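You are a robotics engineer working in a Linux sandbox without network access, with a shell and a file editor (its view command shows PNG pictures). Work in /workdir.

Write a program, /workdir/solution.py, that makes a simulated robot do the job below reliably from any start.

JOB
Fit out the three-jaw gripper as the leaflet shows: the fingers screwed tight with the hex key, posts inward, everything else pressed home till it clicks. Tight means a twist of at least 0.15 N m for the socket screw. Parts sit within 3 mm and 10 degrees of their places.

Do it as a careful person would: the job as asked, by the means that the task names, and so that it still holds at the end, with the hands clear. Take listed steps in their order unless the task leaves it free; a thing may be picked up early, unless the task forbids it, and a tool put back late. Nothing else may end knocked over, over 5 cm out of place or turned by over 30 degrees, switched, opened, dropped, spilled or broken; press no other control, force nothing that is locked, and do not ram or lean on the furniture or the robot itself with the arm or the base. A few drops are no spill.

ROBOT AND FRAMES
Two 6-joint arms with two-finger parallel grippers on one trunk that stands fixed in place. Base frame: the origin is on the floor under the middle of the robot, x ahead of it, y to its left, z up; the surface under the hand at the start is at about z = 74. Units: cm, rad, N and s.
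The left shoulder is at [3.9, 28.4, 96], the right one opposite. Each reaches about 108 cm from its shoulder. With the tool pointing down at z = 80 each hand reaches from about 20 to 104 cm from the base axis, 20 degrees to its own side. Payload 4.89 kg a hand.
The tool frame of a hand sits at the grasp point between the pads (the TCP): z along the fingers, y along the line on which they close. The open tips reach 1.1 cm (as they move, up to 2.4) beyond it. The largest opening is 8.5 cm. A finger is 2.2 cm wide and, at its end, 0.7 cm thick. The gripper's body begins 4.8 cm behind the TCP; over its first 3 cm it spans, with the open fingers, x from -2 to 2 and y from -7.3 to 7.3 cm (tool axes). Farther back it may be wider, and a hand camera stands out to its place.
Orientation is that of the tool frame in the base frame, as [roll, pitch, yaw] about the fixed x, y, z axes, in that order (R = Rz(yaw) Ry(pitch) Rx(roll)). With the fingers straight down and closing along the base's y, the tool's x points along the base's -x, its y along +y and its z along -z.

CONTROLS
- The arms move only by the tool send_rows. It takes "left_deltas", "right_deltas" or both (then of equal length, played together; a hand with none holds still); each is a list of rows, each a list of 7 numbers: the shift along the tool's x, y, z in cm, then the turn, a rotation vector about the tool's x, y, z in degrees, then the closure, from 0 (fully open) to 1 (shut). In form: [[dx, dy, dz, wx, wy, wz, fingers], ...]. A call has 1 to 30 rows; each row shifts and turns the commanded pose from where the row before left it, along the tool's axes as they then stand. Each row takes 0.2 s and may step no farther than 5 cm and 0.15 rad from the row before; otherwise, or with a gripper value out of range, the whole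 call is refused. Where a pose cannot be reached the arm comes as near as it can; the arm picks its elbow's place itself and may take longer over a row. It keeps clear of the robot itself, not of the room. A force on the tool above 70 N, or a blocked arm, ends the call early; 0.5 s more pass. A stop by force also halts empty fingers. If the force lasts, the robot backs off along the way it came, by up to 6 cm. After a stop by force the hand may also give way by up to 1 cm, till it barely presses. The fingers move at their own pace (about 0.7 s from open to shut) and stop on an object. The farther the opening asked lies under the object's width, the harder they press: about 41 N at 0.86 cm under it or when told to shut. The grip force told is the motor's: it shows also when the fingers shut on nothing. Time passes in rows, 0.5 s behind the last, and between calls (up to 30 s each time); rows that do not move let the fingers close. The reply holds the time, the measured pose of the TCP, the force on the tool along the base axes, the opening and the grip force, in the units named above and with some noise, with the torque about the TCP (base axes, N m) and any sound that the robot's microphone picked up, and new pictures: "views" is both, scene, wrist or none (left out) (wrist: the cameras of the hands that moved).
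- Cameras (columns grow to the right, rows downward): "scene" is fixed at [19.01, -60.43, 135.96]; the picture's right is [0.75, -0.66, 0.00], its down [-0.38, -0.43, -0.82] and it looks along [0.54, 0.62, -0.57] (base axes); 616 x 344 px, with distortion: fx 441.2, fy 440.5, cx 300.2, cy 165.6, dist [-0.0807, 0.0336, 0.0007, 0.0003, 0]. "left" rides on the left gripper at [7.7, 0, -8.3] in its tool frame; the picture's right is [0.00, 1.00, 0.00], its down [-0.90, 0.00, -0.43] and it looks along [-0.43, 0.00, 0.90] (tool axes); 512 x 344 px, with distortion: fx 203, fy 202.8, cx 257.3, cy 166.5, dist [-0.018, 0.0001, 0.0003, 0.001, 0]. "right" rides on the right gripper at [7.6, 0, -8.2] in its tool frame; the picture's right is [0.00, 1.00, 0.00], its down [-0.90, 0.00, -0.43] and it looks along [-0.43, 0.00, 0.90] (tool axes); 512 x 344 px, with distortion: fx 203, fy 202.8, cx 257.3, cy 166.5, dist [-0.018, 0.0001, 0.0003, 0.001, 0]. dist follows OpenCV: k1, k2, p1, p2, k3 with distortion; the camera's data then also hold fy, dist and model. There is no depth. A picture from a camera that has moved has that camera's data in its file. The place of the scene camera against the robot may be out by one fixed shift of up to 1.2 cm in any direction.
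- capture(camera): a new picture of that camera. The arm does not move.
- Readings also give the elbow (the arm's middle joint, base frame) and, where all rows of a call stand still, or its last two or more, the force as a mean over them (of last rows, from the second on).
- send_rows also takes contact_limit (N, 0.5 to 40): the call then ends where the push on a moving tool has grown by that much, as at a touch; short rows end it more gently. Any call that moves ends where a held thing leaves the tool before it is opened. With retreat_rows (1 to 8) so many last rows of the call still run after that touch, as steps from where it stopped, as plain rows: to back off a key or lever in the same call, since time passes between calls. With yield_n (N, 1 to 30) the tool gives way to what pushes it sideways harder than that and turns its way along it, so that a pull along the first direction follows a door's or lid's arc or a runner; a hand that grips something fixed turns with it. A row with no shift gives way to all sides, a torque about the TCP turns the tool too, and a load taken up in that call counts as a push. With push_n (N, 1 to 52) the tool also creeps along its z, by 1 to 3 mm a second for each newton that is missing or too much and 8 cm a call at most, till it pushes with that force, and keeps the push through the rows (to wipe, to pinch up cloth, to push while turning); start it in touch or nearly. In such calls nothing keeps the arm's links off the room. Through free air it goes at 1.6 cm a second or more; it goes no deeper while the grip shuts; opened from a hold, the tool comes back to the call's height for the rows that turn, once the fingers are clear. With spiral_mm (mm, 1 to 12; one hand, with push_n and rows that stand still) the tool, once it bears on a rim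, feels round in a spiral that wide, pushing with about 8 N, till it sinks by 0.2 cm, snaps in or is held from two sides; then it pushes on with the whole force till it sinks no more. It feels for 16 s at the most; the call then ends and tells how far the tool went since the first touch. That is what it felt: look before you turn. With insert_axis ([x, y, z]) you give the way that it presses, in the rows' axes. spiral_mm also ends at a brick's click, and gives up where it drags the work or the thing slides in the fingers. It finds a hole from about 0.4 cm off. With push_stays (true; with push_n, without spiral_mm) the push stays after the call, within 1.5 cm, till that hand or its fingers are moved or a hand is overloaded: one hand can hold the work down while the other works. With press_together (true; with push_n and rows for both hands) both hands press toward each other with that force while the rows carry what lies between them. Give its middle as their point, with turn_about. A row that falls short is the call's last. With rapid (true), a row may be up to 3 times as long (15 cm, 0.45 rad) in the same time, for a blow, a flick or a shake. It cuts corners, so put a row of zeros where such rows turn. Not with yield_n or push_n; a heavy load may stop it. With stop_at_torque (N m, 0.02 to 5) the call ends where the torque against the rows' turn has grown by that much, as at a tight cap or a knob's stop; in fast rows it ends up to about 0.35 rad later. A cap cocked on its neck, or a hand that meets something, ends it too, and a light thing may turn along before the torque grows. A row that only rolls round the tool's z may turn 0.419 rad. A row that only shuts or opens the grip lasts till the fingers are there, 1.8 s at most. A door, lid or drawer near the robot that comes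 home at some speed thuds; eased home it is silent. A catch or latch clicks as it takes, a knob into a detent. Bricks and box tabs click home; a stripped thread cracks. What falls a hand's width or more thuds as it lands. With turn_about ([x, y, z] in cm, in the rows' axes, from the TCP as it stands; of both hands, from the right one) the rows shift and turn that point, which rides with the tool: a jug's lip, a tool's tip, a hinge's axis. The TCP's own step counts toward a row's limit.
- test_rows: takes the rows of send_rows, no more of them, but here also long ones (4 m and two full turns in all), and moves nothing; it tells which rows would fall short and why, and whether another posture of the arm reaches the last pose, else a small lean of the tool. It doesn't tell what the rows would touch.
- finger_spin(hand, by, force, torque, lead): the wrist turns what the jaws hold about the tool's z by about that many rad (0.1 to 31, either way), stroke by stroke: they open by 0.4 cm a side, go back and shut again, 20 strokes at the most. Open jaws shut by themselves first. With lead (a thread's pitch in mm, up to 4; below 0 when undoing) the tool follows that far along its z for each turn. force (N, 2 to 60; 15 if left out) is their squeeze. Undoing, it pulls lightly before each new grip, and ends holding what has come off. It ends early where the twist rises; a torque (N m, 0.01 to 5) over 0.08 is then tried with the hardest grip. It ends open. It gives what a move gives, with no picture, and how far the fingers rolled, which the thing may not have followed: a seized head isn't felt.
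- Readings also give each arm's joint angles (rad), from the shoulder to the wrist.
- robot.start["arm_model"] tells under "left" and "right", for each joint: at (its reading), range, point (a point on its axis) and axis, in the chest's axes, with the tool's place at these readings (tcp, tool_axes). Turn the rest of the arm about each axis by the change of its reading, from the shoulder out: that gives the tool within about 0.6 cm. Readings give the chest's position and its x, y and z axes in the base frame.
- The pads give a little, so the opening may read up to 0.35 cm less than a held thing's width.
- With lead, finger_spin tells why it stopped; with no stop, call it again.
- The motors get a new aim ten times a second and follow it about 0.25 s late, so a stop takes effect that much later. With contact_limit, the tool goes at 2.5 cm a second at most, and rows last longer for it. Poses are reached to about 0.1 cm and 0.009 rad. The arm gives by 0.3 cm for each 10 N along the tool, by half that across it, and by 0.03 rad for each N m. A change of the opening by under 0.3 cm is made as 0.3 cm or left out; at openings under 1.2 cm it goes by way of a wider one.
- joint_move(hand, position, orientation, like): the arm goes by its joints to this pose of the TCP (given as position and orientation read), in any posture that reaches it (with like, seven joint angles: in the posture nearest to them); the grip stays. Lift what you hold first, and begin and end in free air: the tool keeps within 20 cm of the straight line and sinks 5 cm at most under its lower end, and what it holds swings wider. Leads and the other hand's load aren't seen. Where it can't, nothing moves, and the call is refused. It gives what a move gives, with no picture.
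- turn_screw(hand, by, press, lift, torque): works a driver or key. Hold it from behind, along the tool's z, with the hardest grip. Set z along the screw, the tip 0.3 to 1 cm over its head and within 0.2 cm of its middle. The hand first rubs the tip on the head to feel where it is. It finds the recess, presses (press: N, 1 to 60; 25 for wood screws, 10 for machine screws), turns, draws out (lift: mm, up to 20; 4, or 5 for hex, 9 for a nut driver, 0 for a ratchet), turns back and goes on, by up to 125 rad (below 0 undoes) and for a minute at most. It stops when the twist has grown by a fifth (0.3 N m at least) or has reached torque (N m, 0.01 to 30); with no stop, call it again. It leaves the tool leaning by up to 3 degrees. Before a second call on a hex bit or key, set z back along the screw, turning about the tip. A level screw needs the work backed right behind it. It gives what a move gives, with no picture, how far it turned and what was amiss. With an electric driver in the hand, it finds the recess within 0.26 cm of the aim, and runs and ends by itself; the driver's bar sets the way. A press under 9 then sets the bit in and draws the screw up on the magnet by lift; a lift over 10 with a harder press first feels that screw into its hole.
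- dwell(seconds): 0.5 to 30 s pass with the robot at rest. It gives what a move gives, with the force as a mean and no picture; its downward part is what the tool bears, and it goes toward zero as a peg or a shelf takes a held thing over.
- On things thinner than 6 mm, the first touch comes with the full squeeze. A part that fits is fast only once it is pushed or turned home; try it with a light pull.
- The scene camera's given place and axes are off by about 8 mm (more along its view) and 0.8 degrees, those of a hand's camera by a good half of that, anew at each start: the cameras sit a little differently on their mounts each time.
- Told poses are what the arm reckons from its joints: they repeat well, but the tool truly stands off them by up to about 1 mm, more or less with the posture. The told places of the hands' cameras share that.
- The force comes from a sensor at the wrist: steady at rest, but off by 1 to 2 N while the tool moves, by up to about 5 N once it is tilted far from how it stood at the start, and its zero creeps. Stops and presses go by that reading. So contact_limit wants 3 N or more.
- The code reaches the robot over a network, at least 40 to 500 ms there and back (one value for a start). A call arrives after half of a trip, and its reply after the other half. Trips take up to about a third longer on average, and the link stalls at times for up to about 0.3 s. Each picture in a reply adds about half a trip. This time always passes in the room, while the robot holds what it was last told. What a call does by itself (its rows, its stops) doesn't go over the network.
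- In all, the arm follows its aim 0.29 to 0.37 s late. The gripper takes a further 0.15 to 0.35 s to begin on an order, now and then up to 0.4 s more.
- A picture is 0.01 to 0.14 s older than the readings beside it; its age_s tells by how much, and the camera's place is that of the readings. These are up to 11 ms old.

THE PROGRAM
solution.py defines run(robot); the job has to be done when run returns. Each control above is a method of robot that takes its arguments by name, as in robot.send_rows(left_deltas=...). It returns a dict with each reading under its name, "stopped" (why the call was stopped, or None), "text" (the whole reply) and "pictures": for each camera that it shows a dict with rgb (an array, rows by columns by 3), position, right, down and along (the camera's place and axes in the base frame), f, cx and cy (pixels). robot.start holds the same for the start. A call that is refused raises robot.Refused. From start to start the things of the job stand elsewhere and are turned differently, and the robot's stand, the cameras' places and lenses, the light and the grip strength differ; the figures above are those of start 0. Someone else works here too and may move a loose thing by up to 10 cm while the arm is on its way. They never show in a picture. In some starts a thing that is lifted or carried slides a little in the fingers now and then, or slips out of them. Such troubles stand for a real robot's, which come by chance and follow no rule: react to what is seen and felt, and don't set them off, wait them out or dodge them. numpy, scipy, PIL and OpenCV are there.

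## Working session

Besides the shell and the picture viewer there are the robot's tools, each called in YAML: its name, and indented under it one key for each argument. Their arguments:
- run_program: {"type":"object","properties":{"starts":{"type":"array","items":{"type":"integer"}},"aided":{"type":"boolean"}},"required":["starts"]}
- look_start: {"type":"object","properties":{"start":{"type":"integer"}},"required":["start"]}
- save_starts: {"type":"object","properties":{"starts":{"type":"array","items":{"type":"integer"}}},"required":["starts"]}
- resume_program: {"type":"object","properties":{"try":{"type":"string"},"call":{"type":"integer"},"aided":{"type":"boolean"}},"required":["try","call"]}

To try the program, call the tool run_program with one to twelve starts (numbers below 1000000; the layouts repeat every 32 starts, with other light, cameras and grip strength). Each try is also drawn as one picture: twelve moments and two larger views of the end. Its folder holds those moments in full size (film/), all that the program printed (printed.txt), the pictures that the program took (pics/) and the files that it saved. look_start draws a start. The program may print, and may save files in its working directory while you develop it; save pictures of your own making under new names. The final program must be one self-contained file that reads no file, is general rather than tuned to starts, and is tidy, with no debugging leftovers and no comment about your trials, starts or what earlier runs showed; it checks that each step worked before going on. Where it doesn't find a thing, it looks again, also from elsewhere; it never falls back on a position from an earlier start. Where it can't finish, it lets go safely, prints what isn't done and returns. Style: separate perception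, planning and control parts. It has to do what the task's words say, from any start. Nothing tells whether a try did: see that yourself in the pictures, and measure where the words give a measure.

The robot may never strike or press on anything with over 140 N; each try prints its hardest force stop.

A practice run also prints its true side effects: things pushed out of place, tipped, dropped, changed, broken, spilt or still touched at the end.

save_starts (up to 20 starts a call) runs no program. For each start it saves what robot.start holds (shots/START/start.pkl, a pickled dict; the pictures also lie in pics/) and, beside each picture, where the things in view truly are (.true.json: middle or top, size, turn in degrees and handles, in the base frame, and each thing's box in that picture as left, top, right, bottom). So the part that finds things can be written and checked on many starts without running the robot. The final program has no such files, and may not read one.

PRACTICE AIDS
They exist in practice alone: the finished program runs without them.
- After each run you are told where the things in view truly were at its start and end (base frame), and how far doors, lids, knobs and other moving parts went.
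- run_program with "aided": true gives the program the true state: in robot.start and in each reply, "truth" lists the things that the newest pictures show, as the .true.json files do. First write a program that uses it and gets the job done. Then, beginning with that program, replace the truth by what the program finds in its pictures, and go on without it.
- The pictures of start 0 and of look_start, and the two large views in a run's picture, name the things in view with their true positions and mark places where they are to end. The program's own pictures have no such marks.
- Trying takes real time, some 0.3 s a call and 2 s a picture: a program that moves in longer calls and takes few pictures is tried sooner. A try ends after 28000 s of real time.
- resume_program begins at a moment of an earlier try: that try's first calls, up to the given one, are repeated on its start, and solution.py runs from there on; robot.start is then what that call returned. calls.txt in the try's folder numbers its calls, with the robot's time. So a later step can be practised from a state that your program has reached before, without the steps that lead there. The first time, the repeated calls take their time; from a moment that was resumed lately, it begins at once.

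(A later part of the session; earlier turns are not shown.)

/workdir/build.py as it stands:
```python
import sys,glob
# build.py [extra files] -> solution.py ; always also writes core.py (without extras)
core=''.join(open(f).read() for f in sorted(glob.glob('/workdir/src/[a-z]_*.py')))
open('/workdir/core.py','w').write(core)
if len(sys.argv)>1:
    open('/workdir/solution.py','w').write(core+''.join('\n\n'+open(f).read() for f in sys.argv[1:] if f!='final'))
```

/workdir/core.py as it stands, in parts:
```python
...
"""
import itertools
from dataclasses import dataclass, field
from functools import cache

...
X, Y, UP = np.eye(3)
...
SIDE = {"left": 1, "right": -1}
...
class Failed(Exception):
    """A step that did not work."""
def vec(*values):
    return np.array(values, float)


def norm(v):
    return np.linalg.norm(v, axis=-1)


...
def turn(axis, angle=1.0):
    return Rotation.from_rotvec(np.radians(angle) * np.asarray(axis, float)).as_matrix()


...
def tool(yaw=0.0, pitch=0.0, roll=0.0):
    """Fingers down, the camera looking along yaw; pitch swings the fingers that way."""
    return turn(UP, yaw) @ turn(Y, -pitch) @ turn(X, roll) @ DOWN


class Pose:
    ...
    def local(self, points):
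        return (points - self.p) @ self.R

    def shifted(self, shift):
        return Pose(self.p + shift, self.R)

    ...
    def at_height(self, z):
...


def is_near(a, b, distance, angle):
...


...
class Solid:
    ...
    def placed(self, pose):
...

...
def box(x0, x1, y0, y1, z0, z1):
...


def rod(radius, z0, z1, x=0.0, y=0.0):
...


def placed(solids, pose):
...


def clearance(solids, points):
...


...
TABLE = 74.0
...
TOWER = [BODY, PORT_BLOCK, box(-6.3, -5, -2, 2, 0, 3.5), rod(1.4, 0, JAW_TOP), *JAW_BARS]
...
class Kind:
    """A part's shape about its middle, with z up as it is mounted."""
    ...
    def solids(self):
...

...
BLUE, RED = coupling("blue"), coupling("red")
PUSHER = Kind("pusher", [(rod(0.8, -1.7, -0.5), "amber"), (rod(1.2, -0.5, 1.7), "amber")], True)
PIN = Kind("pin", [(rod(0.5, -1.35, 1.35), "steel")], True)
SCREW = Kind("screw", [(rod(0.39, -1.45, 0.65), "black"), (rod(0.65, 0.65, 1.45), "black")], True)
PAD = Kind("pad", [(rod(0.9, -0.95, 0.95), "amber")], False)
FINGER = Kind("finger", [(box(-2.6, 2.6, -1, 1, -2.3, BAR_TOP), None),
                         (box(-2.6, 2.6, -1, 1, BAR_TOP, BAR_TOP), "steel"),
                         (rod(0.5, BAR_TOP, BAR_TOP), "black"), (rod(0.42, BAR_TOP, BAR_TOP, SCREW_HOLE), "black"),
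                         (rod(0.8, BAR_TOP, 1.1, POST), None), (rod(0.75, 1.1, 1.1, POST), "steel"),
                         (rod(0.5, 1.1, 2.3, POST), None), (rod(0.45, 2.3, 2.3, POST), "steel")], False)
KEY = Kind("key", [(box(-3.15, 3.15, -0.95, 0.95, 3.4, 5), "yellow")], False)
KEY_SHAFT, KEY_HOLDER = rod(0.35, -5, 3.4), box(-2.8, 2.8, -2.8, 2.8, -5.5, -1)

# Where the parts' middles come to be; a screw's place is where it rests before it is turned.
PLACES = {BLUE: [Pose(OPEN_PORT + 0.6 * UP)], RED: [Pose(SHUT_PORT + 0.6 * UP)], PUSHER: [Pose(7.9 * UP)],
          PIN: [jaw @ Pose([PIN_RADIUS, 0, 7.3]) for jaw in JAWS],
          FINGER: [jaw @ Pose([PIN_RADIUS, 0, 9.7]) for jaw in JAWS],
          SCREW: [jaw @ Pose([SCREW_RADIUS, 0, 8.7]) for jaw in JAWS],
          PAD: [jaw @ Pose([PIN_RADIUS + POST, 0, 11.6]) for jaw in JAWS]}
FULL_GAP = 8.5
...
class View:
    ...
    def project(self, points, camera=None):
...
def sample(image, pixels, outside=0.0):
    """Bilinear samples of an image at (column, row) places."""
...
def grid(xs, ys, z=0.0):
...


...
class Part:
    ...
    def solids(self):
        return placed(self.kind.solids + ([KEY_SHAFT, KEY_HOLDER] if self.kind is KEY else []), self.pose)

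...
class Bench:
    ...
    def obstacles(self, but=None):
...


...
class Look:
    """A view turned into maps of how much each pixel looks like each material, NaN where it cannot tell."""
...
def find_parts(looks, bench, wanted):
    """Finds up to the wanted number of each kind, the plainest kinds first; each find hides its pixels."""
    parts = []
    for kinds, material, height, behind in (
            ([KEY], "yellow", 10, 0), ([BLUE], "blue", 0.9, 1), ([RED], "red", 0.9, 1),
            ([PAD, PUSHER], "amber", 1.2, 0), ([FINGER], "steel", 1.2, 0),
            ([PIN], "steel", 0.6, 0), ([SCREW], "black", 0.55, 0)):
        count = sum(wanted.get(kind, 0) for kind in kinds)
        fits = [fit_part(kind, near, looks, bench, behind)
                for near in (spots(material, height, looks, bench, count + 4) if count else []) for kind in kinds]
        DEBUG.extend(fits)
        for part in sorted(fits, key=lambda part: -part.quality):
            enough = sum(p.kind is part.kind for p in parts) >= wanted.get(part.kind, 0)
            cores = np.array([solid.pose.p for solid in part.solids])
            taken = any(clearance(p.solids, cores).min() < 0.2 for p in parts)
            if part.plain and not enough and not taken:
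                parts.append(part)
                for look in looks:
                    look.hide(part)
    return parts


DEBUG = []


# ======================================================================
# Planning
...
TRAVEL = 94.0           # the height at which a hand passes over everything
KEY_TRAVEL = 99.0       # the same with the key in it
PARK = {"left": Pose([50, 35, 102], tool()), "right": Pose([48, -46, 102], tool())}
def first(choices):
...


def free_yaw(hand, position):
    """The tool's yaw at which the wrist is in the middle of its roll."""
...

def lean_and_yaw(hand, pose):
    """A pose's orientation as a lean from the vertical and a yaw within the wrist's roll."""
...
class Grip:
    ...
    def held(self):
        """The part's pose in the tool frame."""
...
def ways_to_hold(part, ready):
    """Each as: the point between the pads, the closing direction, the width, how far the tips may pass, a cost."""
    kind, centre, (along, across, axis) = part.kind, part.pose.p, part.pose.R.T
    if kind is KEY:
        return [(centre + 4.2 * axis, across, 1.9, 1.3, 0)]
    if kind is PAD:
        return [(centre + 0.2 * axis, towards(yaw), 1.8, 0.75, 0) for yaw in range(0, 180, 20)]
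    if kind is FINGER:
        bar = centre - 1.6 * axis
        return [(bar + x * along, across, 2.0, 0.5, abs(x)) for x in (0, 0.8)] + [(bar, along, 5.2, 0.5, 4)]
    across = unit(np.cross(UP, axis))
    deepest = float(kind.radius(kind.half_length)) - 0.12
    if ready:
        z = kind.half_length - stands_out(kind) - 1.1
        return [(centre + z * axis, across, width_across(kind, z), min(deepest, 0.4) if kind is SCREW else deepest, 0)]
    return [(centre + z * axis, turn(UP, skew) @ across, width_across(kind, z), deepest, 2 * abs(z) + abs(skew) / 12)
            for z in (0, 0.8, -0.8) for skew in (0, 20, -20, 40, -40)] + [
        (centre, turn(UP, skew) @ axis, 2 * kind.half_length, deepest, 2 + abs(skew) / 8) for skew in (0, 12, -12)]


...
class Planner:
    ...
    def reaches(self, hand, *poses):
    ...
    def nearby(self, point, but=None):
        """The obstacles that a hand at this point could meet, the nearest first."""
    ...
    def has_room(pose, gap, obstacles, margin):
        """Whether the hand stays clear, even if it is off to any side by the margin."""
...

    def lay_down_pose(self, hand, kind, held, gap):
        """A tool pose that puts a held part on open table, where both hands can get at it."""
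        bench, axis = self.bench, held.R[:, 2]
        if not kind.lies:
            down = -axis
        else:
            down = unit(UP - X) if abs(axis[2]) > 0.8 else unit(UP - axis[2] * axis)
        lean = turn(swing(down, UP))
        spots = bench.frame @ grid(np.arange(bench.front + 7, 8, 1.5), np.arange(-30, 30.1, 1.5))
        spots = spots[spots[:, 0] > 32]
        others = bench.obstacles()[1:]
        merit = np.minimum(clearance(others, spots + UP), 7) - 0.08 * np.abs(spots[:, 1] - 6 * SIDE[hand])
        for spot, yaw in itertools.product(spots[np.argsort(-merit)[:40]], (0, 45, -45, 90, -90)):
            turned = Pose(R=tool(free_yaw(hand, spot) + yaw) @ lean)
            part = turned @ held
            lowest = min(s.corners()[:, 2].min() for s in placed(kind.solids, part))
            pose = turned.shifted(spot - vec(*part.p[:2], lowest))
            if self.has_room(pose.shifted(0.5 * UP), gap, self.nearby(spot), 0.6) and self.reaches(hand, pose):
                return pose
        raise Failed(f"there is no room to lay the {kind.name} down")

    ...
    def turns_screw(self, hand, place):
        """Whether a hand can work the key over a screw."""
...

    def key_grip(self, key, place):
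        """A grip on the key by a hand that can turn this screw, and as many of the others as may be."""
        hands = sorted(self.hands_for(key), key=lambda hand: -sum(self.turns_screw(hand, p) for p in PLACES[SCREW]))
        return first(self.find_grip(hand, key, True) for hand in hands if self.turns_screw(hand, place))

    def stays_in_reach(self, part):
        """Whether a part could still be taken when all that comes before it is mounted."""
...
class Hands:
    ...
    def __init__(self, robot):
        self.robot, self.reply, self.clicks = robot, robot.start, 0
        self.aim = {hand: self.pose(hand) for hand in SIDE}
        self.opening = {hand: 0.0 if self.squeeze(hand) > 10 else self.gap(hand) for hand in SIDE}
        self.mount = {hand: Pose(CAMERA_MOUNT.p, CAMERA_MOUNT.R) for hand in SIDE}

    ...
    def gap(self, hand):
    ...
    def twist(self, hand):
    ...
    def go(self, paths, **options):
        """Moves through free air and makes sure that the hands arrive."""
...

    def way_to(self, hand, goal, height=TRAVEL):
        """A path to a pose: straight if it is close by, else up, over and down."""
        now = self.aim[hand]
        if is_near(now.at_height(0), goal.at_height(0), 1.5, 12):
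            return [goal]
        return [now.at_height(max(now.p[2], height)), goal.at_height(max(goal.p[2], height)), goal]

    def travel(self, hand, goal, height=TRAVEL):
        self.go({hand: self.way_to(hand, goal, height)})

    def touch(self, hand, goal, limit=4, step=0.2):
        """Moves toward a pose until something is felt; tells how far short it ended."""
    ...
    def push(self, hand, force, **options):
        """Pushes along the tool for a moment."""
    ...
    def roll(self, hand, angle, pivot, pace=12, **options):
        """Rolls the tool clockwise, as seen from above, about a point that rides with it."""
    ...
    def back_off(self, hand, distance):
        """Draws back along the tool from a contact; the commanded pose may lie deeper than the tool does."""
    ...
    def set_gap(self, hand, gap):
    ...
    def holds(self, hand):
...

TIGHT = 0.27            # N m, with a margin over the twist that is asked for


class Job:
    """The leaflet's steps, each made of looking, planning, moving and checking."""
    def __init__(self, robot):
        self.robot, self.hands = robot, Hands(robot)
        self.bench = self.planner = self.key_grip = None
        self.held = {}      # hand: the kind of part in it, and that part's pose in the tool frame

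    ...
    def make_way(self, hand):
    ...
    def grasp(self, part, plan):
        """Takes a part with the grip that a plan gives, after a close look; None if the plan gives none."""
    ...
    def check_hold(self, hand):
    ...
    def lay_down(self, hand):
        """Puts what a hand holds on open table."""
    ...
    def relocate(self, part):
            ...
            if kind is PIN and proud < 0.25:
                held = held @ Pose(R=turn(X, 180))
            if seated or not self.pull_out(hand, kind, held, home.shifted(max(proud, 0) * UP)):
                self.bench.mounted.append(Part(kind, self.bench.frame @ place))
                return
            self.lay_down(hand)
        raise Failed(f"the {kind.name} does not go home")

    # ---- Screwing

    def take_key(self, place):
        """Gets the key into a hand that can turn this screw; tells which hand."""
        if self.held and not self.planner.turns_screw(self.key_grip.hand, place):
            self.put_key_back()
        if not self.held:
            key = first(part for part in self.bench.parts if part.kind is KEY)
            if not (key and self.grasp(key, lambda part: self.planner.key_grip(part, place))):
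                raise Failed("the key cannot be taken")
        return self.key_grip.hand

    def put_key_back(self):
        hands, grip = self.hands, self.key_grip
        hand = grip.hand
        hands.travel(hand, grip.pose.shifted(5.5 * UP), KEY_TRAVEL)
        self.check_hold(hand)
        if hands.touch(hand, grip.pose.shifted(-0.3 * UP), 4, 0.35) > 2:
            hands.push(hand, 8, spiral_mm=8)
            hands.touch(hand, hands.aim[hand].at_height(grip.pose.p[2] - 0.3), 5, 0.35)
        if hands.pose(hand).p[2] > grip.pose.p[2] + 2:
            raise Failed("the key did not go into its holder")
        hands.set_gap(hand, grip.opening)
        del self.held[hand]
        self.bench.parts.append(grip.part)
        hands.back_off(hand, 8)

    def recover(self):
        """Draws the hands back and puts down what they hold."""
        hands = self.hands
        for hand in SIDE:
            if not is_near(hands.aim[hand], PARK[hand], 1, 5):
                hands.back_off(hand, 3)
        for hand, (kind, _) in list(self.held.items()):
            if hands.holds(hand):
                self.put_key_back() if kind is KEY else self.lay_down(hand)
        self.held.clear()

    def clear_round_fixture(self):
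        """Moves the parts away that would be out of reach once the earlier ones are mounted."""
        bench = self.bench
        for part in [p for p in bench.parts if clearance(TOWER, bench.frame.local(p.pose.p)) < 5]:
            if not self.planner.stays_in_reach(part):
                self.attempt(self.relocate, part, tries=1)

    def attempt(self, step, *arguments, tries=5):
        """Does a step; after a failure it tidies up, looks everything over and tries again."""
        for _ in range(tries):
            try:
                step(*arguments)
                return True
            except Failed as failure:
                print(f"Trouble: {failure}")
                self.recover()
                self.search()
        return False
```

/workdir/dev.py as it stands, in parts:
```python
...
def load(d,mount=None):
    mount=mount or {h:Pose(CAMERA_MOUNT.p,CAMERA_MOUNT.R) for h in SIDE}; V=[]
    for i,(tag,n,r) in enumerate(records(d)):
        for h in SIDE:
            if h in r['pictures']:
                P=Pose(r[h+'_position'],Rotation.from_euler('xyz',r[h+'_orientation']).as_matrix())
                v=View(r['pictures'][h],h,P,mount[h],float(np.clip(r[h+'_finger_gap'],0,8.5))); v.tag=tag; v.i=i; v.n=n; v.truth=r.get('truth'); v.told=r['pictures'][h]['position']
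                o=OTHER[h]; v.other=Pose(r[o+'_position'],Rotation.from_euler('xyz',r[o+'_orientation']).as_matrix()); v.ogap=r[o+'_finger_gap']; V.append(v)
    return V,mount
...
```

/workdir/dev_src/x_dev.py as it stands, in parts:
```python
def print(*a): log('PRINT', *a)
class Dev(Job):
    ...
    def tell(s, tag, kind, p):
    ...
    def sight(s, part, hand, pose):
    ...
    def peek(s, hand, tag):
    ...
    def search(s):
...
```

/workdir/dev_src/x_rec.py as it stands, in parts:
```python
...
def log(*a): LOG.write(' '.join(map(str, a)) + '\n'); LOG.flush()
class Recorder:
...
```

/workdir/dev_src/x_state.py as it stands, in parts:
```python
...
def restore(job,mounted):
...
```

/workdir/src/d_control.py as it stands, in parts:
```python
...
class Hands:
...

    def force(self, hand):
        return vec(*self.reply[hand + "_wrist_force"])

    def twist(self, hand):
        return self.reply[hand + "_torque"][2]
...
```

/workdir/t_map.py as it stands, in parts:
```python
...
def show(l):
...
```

View /workdir/v/k1.png

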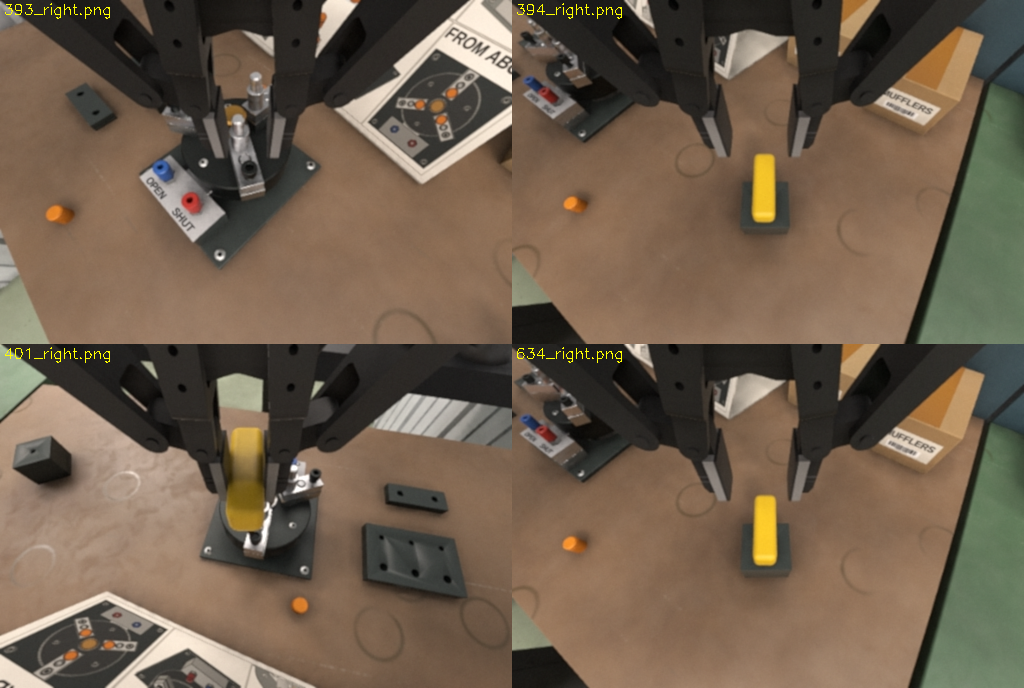

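View /workdir/v/k2.png

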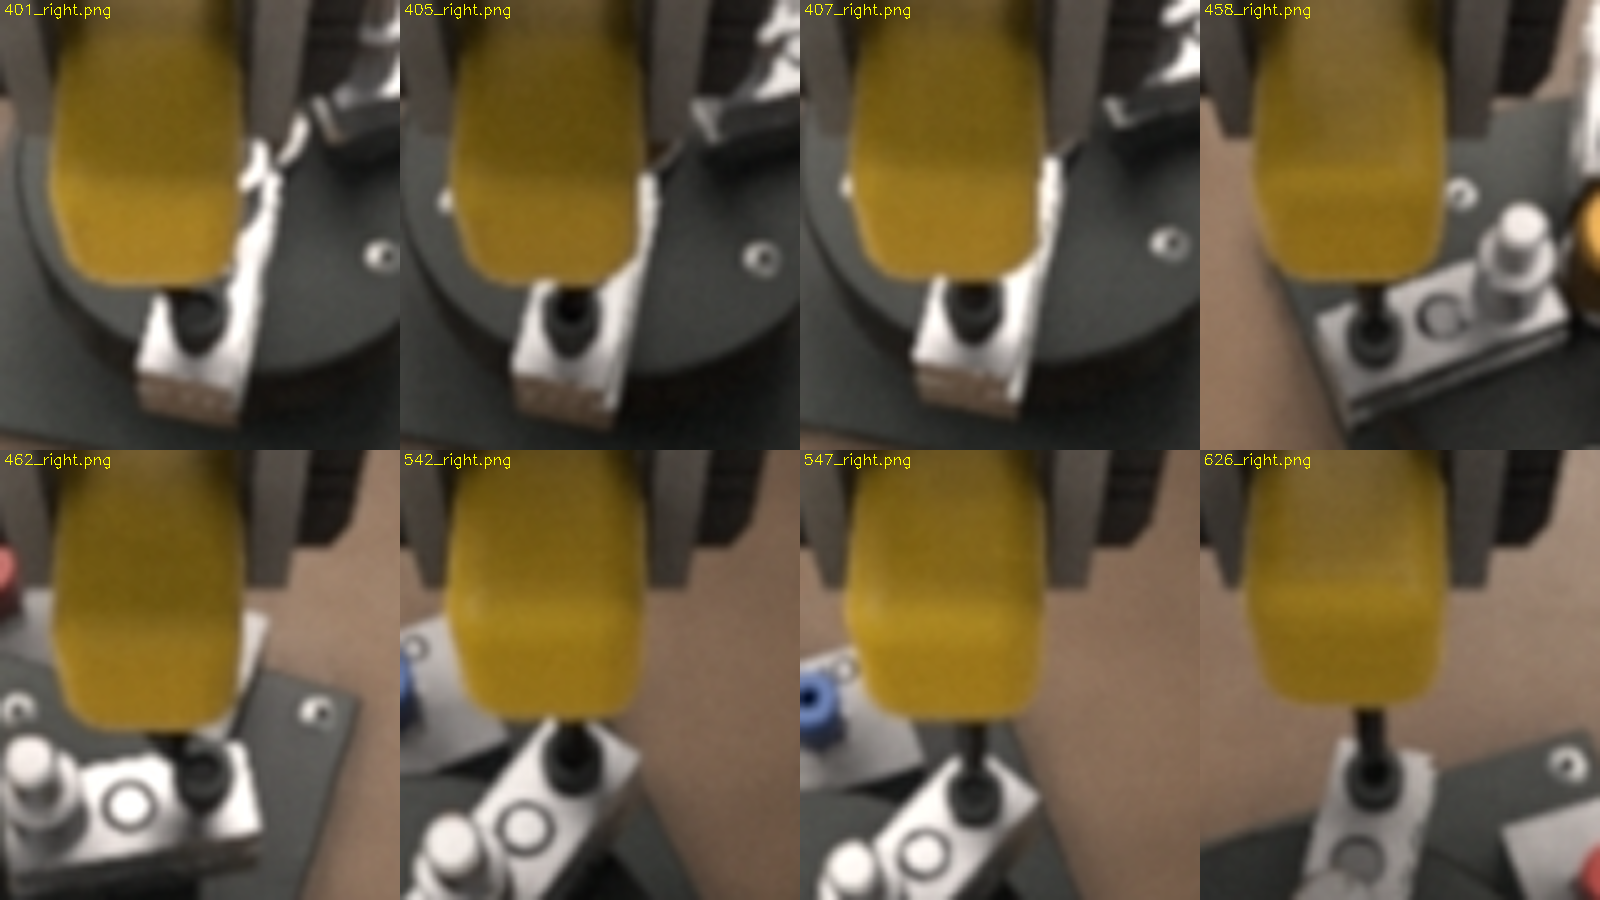

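```bash
cd /workdir && python3 - <<'EOF'
import re
def sub(path, old, new, count=1):
    s=open(path).read(); assert old in s, (path, old); open(path,'w').write(s.replace(old,new,count))
A,B,C,D,E=[f'src/{n}.py' for n in ('a_base','b_see','c_plan','d_control','e_job')]
sub(A,'import itertools\n','import itertools\nfrom contextlib import suppress\n')
sub(A,'''KEY_SHAFT, KEY_HOLDER = rod(0.35, -5, 3.4), box(-2.8, 2.8, -2.8, 2.8, -5.5, -1)
''','''HOLDER = Kind("key holder", [(box(-2.8, 2.8, -2.8, 2.8, -2.25, 2.25), "black")], False)
KEY_TIP = vec(0, 0, -5)
KEY_STAND = [rod(0.35, -5, 3.4), HOLDER.solids[0].placed(Pose(-3.25 * UP))]
''')
sub(B,'([KEY_SHAFT, KEY_HOLDER] if self.kind is KEY else [])','(KEY_STAND if self.kind is KEY else [])')
sub(B,'''            ([KEY], "yellow", 10, 0), ([BLUE]''','''            ([KEY], "yellow", 10, 0), ([HOLDER], "black", 3, 0), ([BLUE]''')
sub(B,'''        DEBUG.extend(fits)
''','')
sub(B,'''

DEBUG = []
''','''

def find_key_tip(view, length):
    """The tip of the held key in the tool frame, given how far it reaches; None if it does not show.

    Against the bare table the shaft is a dark stub beyond the handle."""
    xs, ys = np.arange(-1.5, 2.2, 0.02), np.arange(-1.6, 1.6, 0.02)
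    pixels = view.project(view.tool @ grid(xs, ys, length).reshape(len(xs), len(ys), 3))
    blue = sample(view.rgb[..., 2], pixels)
    red = sample(view.rgb[..., 0], pixels)
    table = np.median(red[xs > 1.5])
    dark = np.clip(1 - red / table, 0, 1) * (blue > 0.45 * red)
    depth = ndimage.gaussian_filter(dark, 3)[:, np.abs(ys) < 0.8].max(1)
    if depth.max() < 0.55:
        return None
    end = np.flatnonzero(depth > depth.max() / 2)[-1]
    across = np.maximum(dark[max(end - 25, 0):end - 5].mean(0) - 0.25, 0)
    return vec(xs[end] - 0.27, np.average(ys, weights=across + 1e-6), length)
''')
sub(C,'[(centre + 4.2 * axis, across, 1.9, 1.3, 0)]','[(centre + 4.2 * axis, across, 1.9, 1.9, 0)]')
sub(C,'''    def lay_down_pose(self, hand, kind, held, gap):
        """A tool pose that puts a held part on open table, where both hands can get at it."""
        bench, axis = self.bench, held.R[:, 2]
''','''    def open_spots(self, hand):
        """Places on bare table where both hands can get at a thing, the roomiest first."""
        bench = self.bench
        spots = bench.frame @ grid(np.arange(bench.front + 7, 8, 1.5), np.arange(-30, 30.1, 1.5))
        spots = spots[spots[:, 0] > 32]
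        room = np.minimum(clearance(bench.obstacles()[1:], spots + UP), 7)
        return spots[np.argsort(0.08 * np.abs(spots[:, 1] - 6 * SIDE[hand]) - room)[:40]]

    def lay_down_pose(self, hand, kind, held, gap):
        """A tool pose that puts a held part on open table."""
        axis = held.R[:, 2]
''')
sub(C,'''        spots = bench.frame @ grid(np.arange(bench.front + 7, 8, 1.5), np.arange(-30, 30.1, 1.5))
        spots = spots[spots[:, 0] > 32]
        others = bench.obstacles()[1:]
        merit = np.minimum(clearance(others, spots + UP), 7) - 0.08 * np.abs(spots[:, 1] - 6 * SIDE[hand])
        for spot, yaw in itertools.product(spots[np.argsort(-merit)[:40]], (0, 45, -45, 90, -90)):
''','''        for spot, yaw in itertools.product(self.open_spots(hand), (0, 45, -45, 90, -90)):
''')
sub(C,'''    def key_grip(self, key, place):''','''    def gauge_pose(self, hand, length):
        """A tool pose at which the held key's tip stands on open table."""
        for spot in self.open_spots(hand):
            pose = Pose(spot + length * UP, tool(free_yaw(hand, spot)))
            if self.has_room(pose, 2, self.nearby(spot), 0.6) and self.reaches(hand, pose):
                return pose
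        raise Failed("there is no room to gauge the key")

    def key_grip(self, key, place):''')
sub(D,'''        self.mount = {hand''','''        self.headway = {hand: TRAVEL for hand in SIDE}
        self.mount = {hand''')
sub(D,'''    def way_to(self, hand, goal, height=TRAVEL):
        """A path to a pose: straight if it is close by, else up, over and down."""
        now = self.aim[hand]
''','''    def way_to(self, hand, goal):
        """A path to a pose: straight if it is close by, else up, over and down."""
        now, height = self.aim[hand], self.headway[hand]
''')
sub(D,'''    def travel(self, hand, goal, height=TRAVEL):
        self.go({hand: self.way_to(hand, goal, height)})''','''    def travel(self, hand, goal):
        self.go({hand: self.way_to(hand, goal)})''')
s=open(E).read()
s=s[:s.index('    # ---- Screwing')]+'''    # ---- Screwing

    def take_key(self, place):
        """Gets the key into a hand that can turn this screw; tells which hand."""
        if self.held and not self.planner.turns_screw(self.key_grip.hand, place):
            self.put_key_back()
        if not self.held:
            key = first(part for part in self.bench.parts if part.kind is KEY)
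            if not (key and self.grasp(key, lambda part: self.planner.key_grip(part, place))):
                raise Failed("the key cannot be taken")
        return self.key_grip.hand

    def gauge_key(self, hand):
        """Where the key's tip now is in the tool frame: its reach by touching the table, the rest by sight."""
        hands, tip = self.hands, self.key_grip.held @ KEY_TIP
        pose = self.planner.gauge_pose(hand, tip[2])
        view = hands.look({hand: hands.way_to(hand, pose.shifted(3 * UP))})[0]
        self.check_hold(hand)
        if not hands.touch(hand, pose.shifted(-2 * UP), 4, 0.17):
            raise Failed("the key does not reach the table")
        tip[2] = hands.pose(hand).p[2] - TABLE + 0.05
        hands.back_off(hand, 3)
        seen = find_key_tip(view, tip[2])
        return tip if seen is None else seen

    def draw_tight(self, hand, tip):
        """Turns on in small steps until the screw holds the twist, then eases off; tells whether it did."""
        hands, zero = self.hands, self.hands.twist(hand)
        for _ in range(12):
            hands.roll(hand, 3, tip, pace=1.5)
            if hands.twist(hand) - max(zero, 0) > TIGHT or hands.twist(hand) > TIGHT + 0.1:
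                hands.roll(hand, -6, tip, pace=2)
                return True
        return False

    def tighten(self, place):
        """Drives a screw home in strokes of five flats, lifting the key between them, and draws it tight."""
        hands, hand = self.hands, self.take_key(place)
        tip = self.gauge_key(hand)
        head = self.bench.fixtures[hand] @ place @ (UP * SCREW.half_length)
        start, end = free_yaw(hand, head) + vec(145, -160)

        def over(lift):
            return Pose(head + lift * UP, tool(start)) @ Pose(-tip)

        def height():
            return (hands.pose(hand) @ tip - head)[2]

        hands.travel(hand, over(0.8))
        heights = []
        for _ in range(24):
            self.check_hold(hand)
            hands.touch(hand, over(min(heights, default=0) - 0.7), 4, 0.17)
            if height() < -SCREW_TRAVEL - 1.2:
                raise Failed("the key misses the screw")
            if len(heights) % 3 == 0 and heights and min(heights[-3:]) > min(heights[:-3], default=0) - 0.15:
                hands.push(hand, 7, spiral_mm=3)
                head[:2] = (hands.pose(hand) @ tip)[:2]
            stopped = hands.roll(hand, start - end, tip, push_n=4, stop_at_torque=0.1)
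            heights.append(height())
            if stopped and self.draw_tight(hand, tip):
                hands.back_off(hand, 3)
                if heights[-1] > -SCREW_TRAVEL:
                    raise Failed("the screw binds before it is home")
                return
            hands.back_off(hand, 1.2)
            lean, yaw = lean_and_yaw(hand, hands.aim[hand])
            rolled = Pose(hands.aim[hand].p, turn(lean) @ tool(start))
            hands.go({hand: [rolled, over(heights[-1] + 1)]})
        raise Failed("the screw does not get tight")

    def put_key_back(self):
        """Stands the key in its holder, which is looked for first."""
        if not self.held:
            return
        hands, bench, grip = self.hands, self.bench, self.key_grip
        hand, key = grip.hand, grip.part
        tip = self.gauge_key(hand)
        look = Look(hands.look({hand: hands.way_to(hand, grip.pose @ Pose([-7, 0, -12]))})[0], bench)
        holder = first(find_parts([look], bench, {HOLDER: 1}))
        if holder and 0.6 < norm((holder.pose.p - key.pose.p)[:2]) < 12:
            key.pose.p[:2] = holder.pose.p[:2]
        home = Pose(key.pose @ KEY_TIP, grip.pose.R) @ Pose(-tip)

        def height():
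            return hands.pose(hand).p[2] - home.p[2]

        hands.travel(hand, home.shifted(5 * UP))
        self.check_hold(hand)
        hands.touch(hand, home.shifted(-0.2 * UP), 4, 0.25)
        if height() > 0.5:
            hands.push(hand, 6)
        if height() > 3.5:
            hands.push(hand, 8, spiral_mm=6)
        if height() > 1:
            raise Failed("the key did not go into its holder")
        hands.set_gap(hand, grip.opening)
        del self.held[hand]
        bench.parts.append(key)
        hands.back_off(hand, 8)

    # ---- The whole

    def clear_round_fixture(self):
        """Moves the parts away that would be out of reach once the earlier ones are mounted."""
        bench = self.bench
        for part in [p for p in bench.parts if clearance(TOWER, bench.frame.local(p.pose.p)) < 5]:
            if not self.planner.stays_in_reach(part):
                self.relocate(part)

    def park(self):
        for hand in SIDE:
            self.make_way(hand)

    def recover(self):
        """Draws the hands back and puts down what they hold."""
        hands = self.hands
        for hand in SIDE:
            if not is_near(hands.aim[hand], PARK[hand], 1, 5):
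                hands.back_off(hand, 3)
        for hand, (kind, _) in list(self.held.items()):
            if not hands.holds(hand):
                del self.held[hand]
            elif kind is KEY:
                self.put_key_back()
            else:
                self.lay_down(hand)

    def attempt(self, step, *arguments, tries=6):
        """Does a step; after a failure it tidies up, looks everything over and tries again."""
        for _ in range(tries):
            try:
                if self.upset:
                    self.recover()
                    if self.bench:
                        self.search()
                    self.upset = False
                step(*arguments)
                return True
            except self.troubles as trouble:
                print(f"Trouble: {trouble}")
                self.upset = True
        return False

    def let_go(self):
        """Leaves the work with empty hands; what cannot be put away is set down where it is."""
        hands = self.hands
        with suppress(*self.troubles):
            self.recover()
        with suppress(*self.troubles):
            for hand in list(self.held):
                hands.touch(hand, hands.aim[hand].at_height(TABLE), 4, 0.4)
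                hands.set_gap(hand, min(hands.gap(hand) + 1.5, FULL_GAP))
                hands.back_off(hand, 8)
            self.park()

    def steps(self):
        """What there is to do, in the leaflet's order; each as its name, a method and its arguments."""
        def mounting(*kinds):
            return [(f"mount {kind.name} {i + 1}", self.mount, kind, place)
                    for kind in kinds for i, place in enumerate(PLACES[kind])]

        return [*mounting(BLUE, RED, PUSHER, PIN, FINGER, SCREW),
                *((f"tighten screw {i + 1}", self.tighten, place) for i, place in enumerate(PLACES[SCREW])),
                ("put the key back", self.put_key_back), *mounting(PAD), ("draw the hands back", self.park)]

    def work(self):
        """Does the job as far as it can; gives the names of the steps that are left."""
        left = self.steps()
        if self.attempt(self.get_bearings, tries=3):
            self.attempt(self.clear_round_fixture, tries=3)
            while left and self.attempt(*left[0][1:]):
                left.pop(0)
        if left:
            self.let_go()
        return [name for name, *_ in left]


def run(robot):
    left = Job(robot).work()
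    print("Not done: " + ", ".join(left) if left else "The gripper is fitted out.")
'''
open(E,'w').write(s)
sub(E,'''TIGHT = 0.27            # N m, with a margin over the twist that is asked for
''','''TIGHT = 0.25            # N m, with a margin over the twist that is asked for
SCREW_TRAVEL = 0.8      # from where a screw rests to where it is home
''')
sub(E,'''        self.held = {}      # hand''','''        self.troubles, self.upset = (Failed, robot.Refused), False
        self.held = {}      # hand''')
sub(E,'''        if kind is KEY:
            self.key_grip = grip
''','''        hands.headway[hand] = KEY_TRAVEL if kind is KEY else TRAVEL
        if kind is KEY:
            self.key_grip = grip
''')
EOF
cat > dev_src/x_key.py <<'EOF'
def run(robot):
    robot = Recorder(robot); job = Dev(robot); restore(job, 12); H = job.hands
    job.bench.parts = [Part(KEY, Pose([54.2, -37.5, 79.5], turn(UP, 34)), 0.5)]
    try:
        for place in PLACES[SCREW]: job.tighten(place)
        job.put_key_back()
    except Exception:
        log(traceback.format_exc())
EOF
cat >> dev_src/x_dev.py <<'EOF'
    def gauge_key(s, hand):
        s.robot.tag = 'gauge'; tip = super().gauge_key(hand); log('TIP', tip.round(2)); return tip
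    def tighten(s, place):
        log('===== tighten'); super().tighten(place); s.peek(s.key_grip.hand, 'tight'); s.tell('tight', SCREW, (s.bench.frame @ place).p)
    def put_key_back(s):
        if not s.held: return
        log('===== key back'); super().put_key_back(); s.peek(s.key_grip.hand, 'back'); s.tell('back', KEY, s.key_grip.part.pose.p)
    def recover(s):
        log('===== recover'); super().recover()
EOF
cat > dev_src/x_all.py <<'EOF'
def run(robot):
    robot = Recorder(robot); job = Dev(robot); t0 = time.time()
    try: left = job.work(); log('LEFT', left); __builtins__['print']('left', len(left)) if isinstance(__builtins__, dict) else None
    except Exception: log(traceback.format_exc())
    finally: log('real', time.time() - t0, 'cpu', time.process_time())
EOF
python3 build.py dev_src/x_rec.py dev_src/x_dev.py dev_src/x_state.py dev_src/x_key.py && python3 lint.py x
```

```text
unused globals ['time', 'run']
unused methods ['force']
long [534, 1046, 1735, 1749, 1750, 1751, 1757, 1769, 1772, 1776, 1779, 1783, 1789, 1793, 1796, 1801, 1804]
```

```bash
cd /workdir && python3 - <<'EOF'
E='src/e_job.py'; s=open(E).read()
a=s.index('    def draw_tight'); b=s.index('    def put_key_back')
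s=s[:a]+'''    def draw_tight(self, hand, tip, zero):
        """Turns on in small steps until the screw holds the twist, then eases off; tells whether it did."""
        hands = self.hands
        for _ in range(10):
            hands.roll(hand, 3, tip, pace=1.5)
            if hands.twist(hand) - zero > TIGHT:
                hands.roll(hand, -6, tip, pace=2)
                return True
        return False

    def tighten(self, place):
        """Drives a screw home in strokes, lifting the key and going back by whole flats, and draws it tight."""
        hands, hand = self.hands, self.take_key(place)
        tip = self.gauge_key(hand)
        head = self.bench.fixtures[hand] @ place @ (UP * SCREW.half_length)
        farthest, end = free_yaw(hand, head) + vec(166, -140)
        yaw, heights = farthest, []

        def over(lift):
            return Pose(head + lift * UP, tool(yaw)) @ Pose(-tip)

        hands.travel(hand, over(0.8))
        zero = hands.twist(hand)
        for stroke in range(24):
            self.check_hold(hand)
            hands.touch(hand, over(min(heights, default=0) - 0.7), 4, 0.17)
            if stroke and stroke % 3 == 0 and min(heights[-3:]) > min(heights[:-3], default=0) - 0.12:
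                hands.push(hand, 7, spiral_mm=3)
                head[:2] = (hands.pose(hand) @ tip)[:2]
            stopped = hands.roll(hand, yaw - end, tip, push_n=4, stop_at_torque=0.1)
            heights.append((hands.pose(hand) @ tip - head)[2])
            if stopped and self.draw_tight(hand, tip, zero):
                hands.back_off(hand, 3)
                if heights[-1] > -SCREW_TRAVEL:
                    raise Failed("the screw binds before it is home")
                return
            hands.back_off(hand, 1.2)
            lean, yaw = lean_and_yaw(hand, hands.aim[hand])
            yaw = farthest - (farthest - yaw - 5) % 60
            hands.go({hand: [Pose(hands.aim[hand].p, turn(lean) @ tool(yaw)), over(heights[-1] + 1)]})
        raise Failed("the screw does not get tight")

'''+s[b:]
open(E,'w').write(s)
D='src/d_control.py'; s=open(D).read()
old='''    def force(self, hand):
        return vec(*self.reply[hand + "_wrist_force"])

'''
assert old in s; open(D,'w').write(s.replace(old,''))
EOF
python3 build.py dev_src/x_rec.py dev_src/x_dev.py dev_src/x_state.py dev_src/x_key.py && python3 lint.py && cat > t_tip.py <<'EOF'
from dev import *
V,mount=load('runs/021_start3'); C=pickle.load(open('runs/019_start3/cal.pkl','rb'))
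for h in SIDE: mount[h].p,mount[h].R=C[h][2:4]
for v in V[-3:]: print(v.tag, find_key_tip(v,9.9))
EOF
python3 t_tip.py
```

```text
Traceback (most recent call last):
  File "/workdir/t_tip.py", line 2, in <module>
    V,mount=load('runs/021_start3'); C=pickle.load(open('runs/019_start3/cal.pkl','rb'))
            ~~~~^^^^^^^^^^^^^^^^^^^
  File "/workdir/dev.py", line 13, in load
    P=Pose(r[h+'_position'],Rotation.from_euler('xyz',r[h+'_orientation']).as_matrix())
           ~^^^^^^^^^^^^^^^
KeyError: 'right_position'
```

```bash
cd /workdir && sed -i 's/vec(166, -140)/vec(166, -142)/' src/e_job.py && python3 - <<'EOF'
s=open('dev.py').read()
s=s.replace("            if h in r['pictures']:\n","            if h in r['pictures'] and h+'_position' in r:\n"); open('dev.py','w').write(s)
EOF
python3 build.py dev_src/x_rec.py dev_src/x_dev.py dev_src/x_state.py dev_src/x_key.py && python3 lint.py
```

```text
(no output)
```

resume_program:
  try: "019_start3"
  call: 341
  aided: true

```text
start 3: the program ran to its end; ended at 1441 s after 168 calls; force stops 0; side effects: none; picture: runs/022_start3/film.png
truly, at the start (base frame, cm): gripper finger middle [65.9, -11.6, 76.3], turned -114.0 degrees; gripper finger middle [41.8, 2.2, 76.3], turned 41.0 degrees; gripper finger middle [51.8, -10.2, 76.3], turned -29.0 degrees; brass pusher middle [51.2, -19.1, 75.2], turned 131.0 degrees; blue air coupling middle [68.0, 35.5, 74.8], turned 173.0 degrees; red air coupling middle [56.4, 34.5, 74.8], turned 26.0 degrees; dowel pin middle [34.9, 6.8, 74.5], turned -88.0 degrees; dowel pin middle [67.1, 27.5, 74.5], turned -50.0 degrees; dowel pin middle [63.0, 37.2, 74.5], turned -160.0 degrees; socket screw middle [36.8, 20.5, 74.5], turned 94.0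 degrees; socket screw middle [43.2, 15.5, 74.5], turned 137.0 degrees; socket screw middle [40.2, 24.9, 74.5], turned -5.0 degrees; orange finger pad middle [68.3, 8.7, 74.9], turned -150.0 degrees; orange finger pad middle [37.7, 11.6, 74.9], turned 9.0 degrees; orange finger pad middle [40.3, -15.2, 74.9], turned 26.0 degrees; screw holder middle [59.0, 23.5, 74.8], turned -90.0 degrees
truly, at the end (base frame, cm): gripper finger middle [62.0, 2.0, 83.7], turned -1.0 degrees; gripper finger middle [55.2, 5.9, 83.7], turned 120.0 degrees; gripper finger middle [55.3, -1.8, 83.7], turned -120.0 degrees; brass pusher middle [57.5, 2.0, 81.9], turned -120.0 degrees; blue air coupling middle [49.6, 4.4, 78.6], turned 75.0 degrees; red air coupling middle [49.6, -0.4, 78.6], turned 115.0 degrees; dowel pin middle [55.3, -1.9, 81.4], turned 116.0 degrees; dowel pin middle [62.0, 2.0, 81.3], turned 121.0 degrees; socket screw middle [54.5, -3.3, 81.9], turned 45.0 degrees; socket screw middle [54.5, 7.3, 81.9], turned -105.0 degrees; socket screw middle [63.6, 2.0, 81.9], turned 104.0 degrees; orange finger pad middle [68.3, 8.7, 74.9], turned -150.0 degrees; orange finger pad middle [37.7, 11.6, 74.9], turned 9.0 degrees; orange finger pad middle [40.3, -15.2, 74.9], turned 26.0 degrees; tee-handle hex key middle [54.3, -37.5, 79.5], turned 34.0 degrees; key holder middle [54.2, -37.5, 76.2], turned -56.0 degrees
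```

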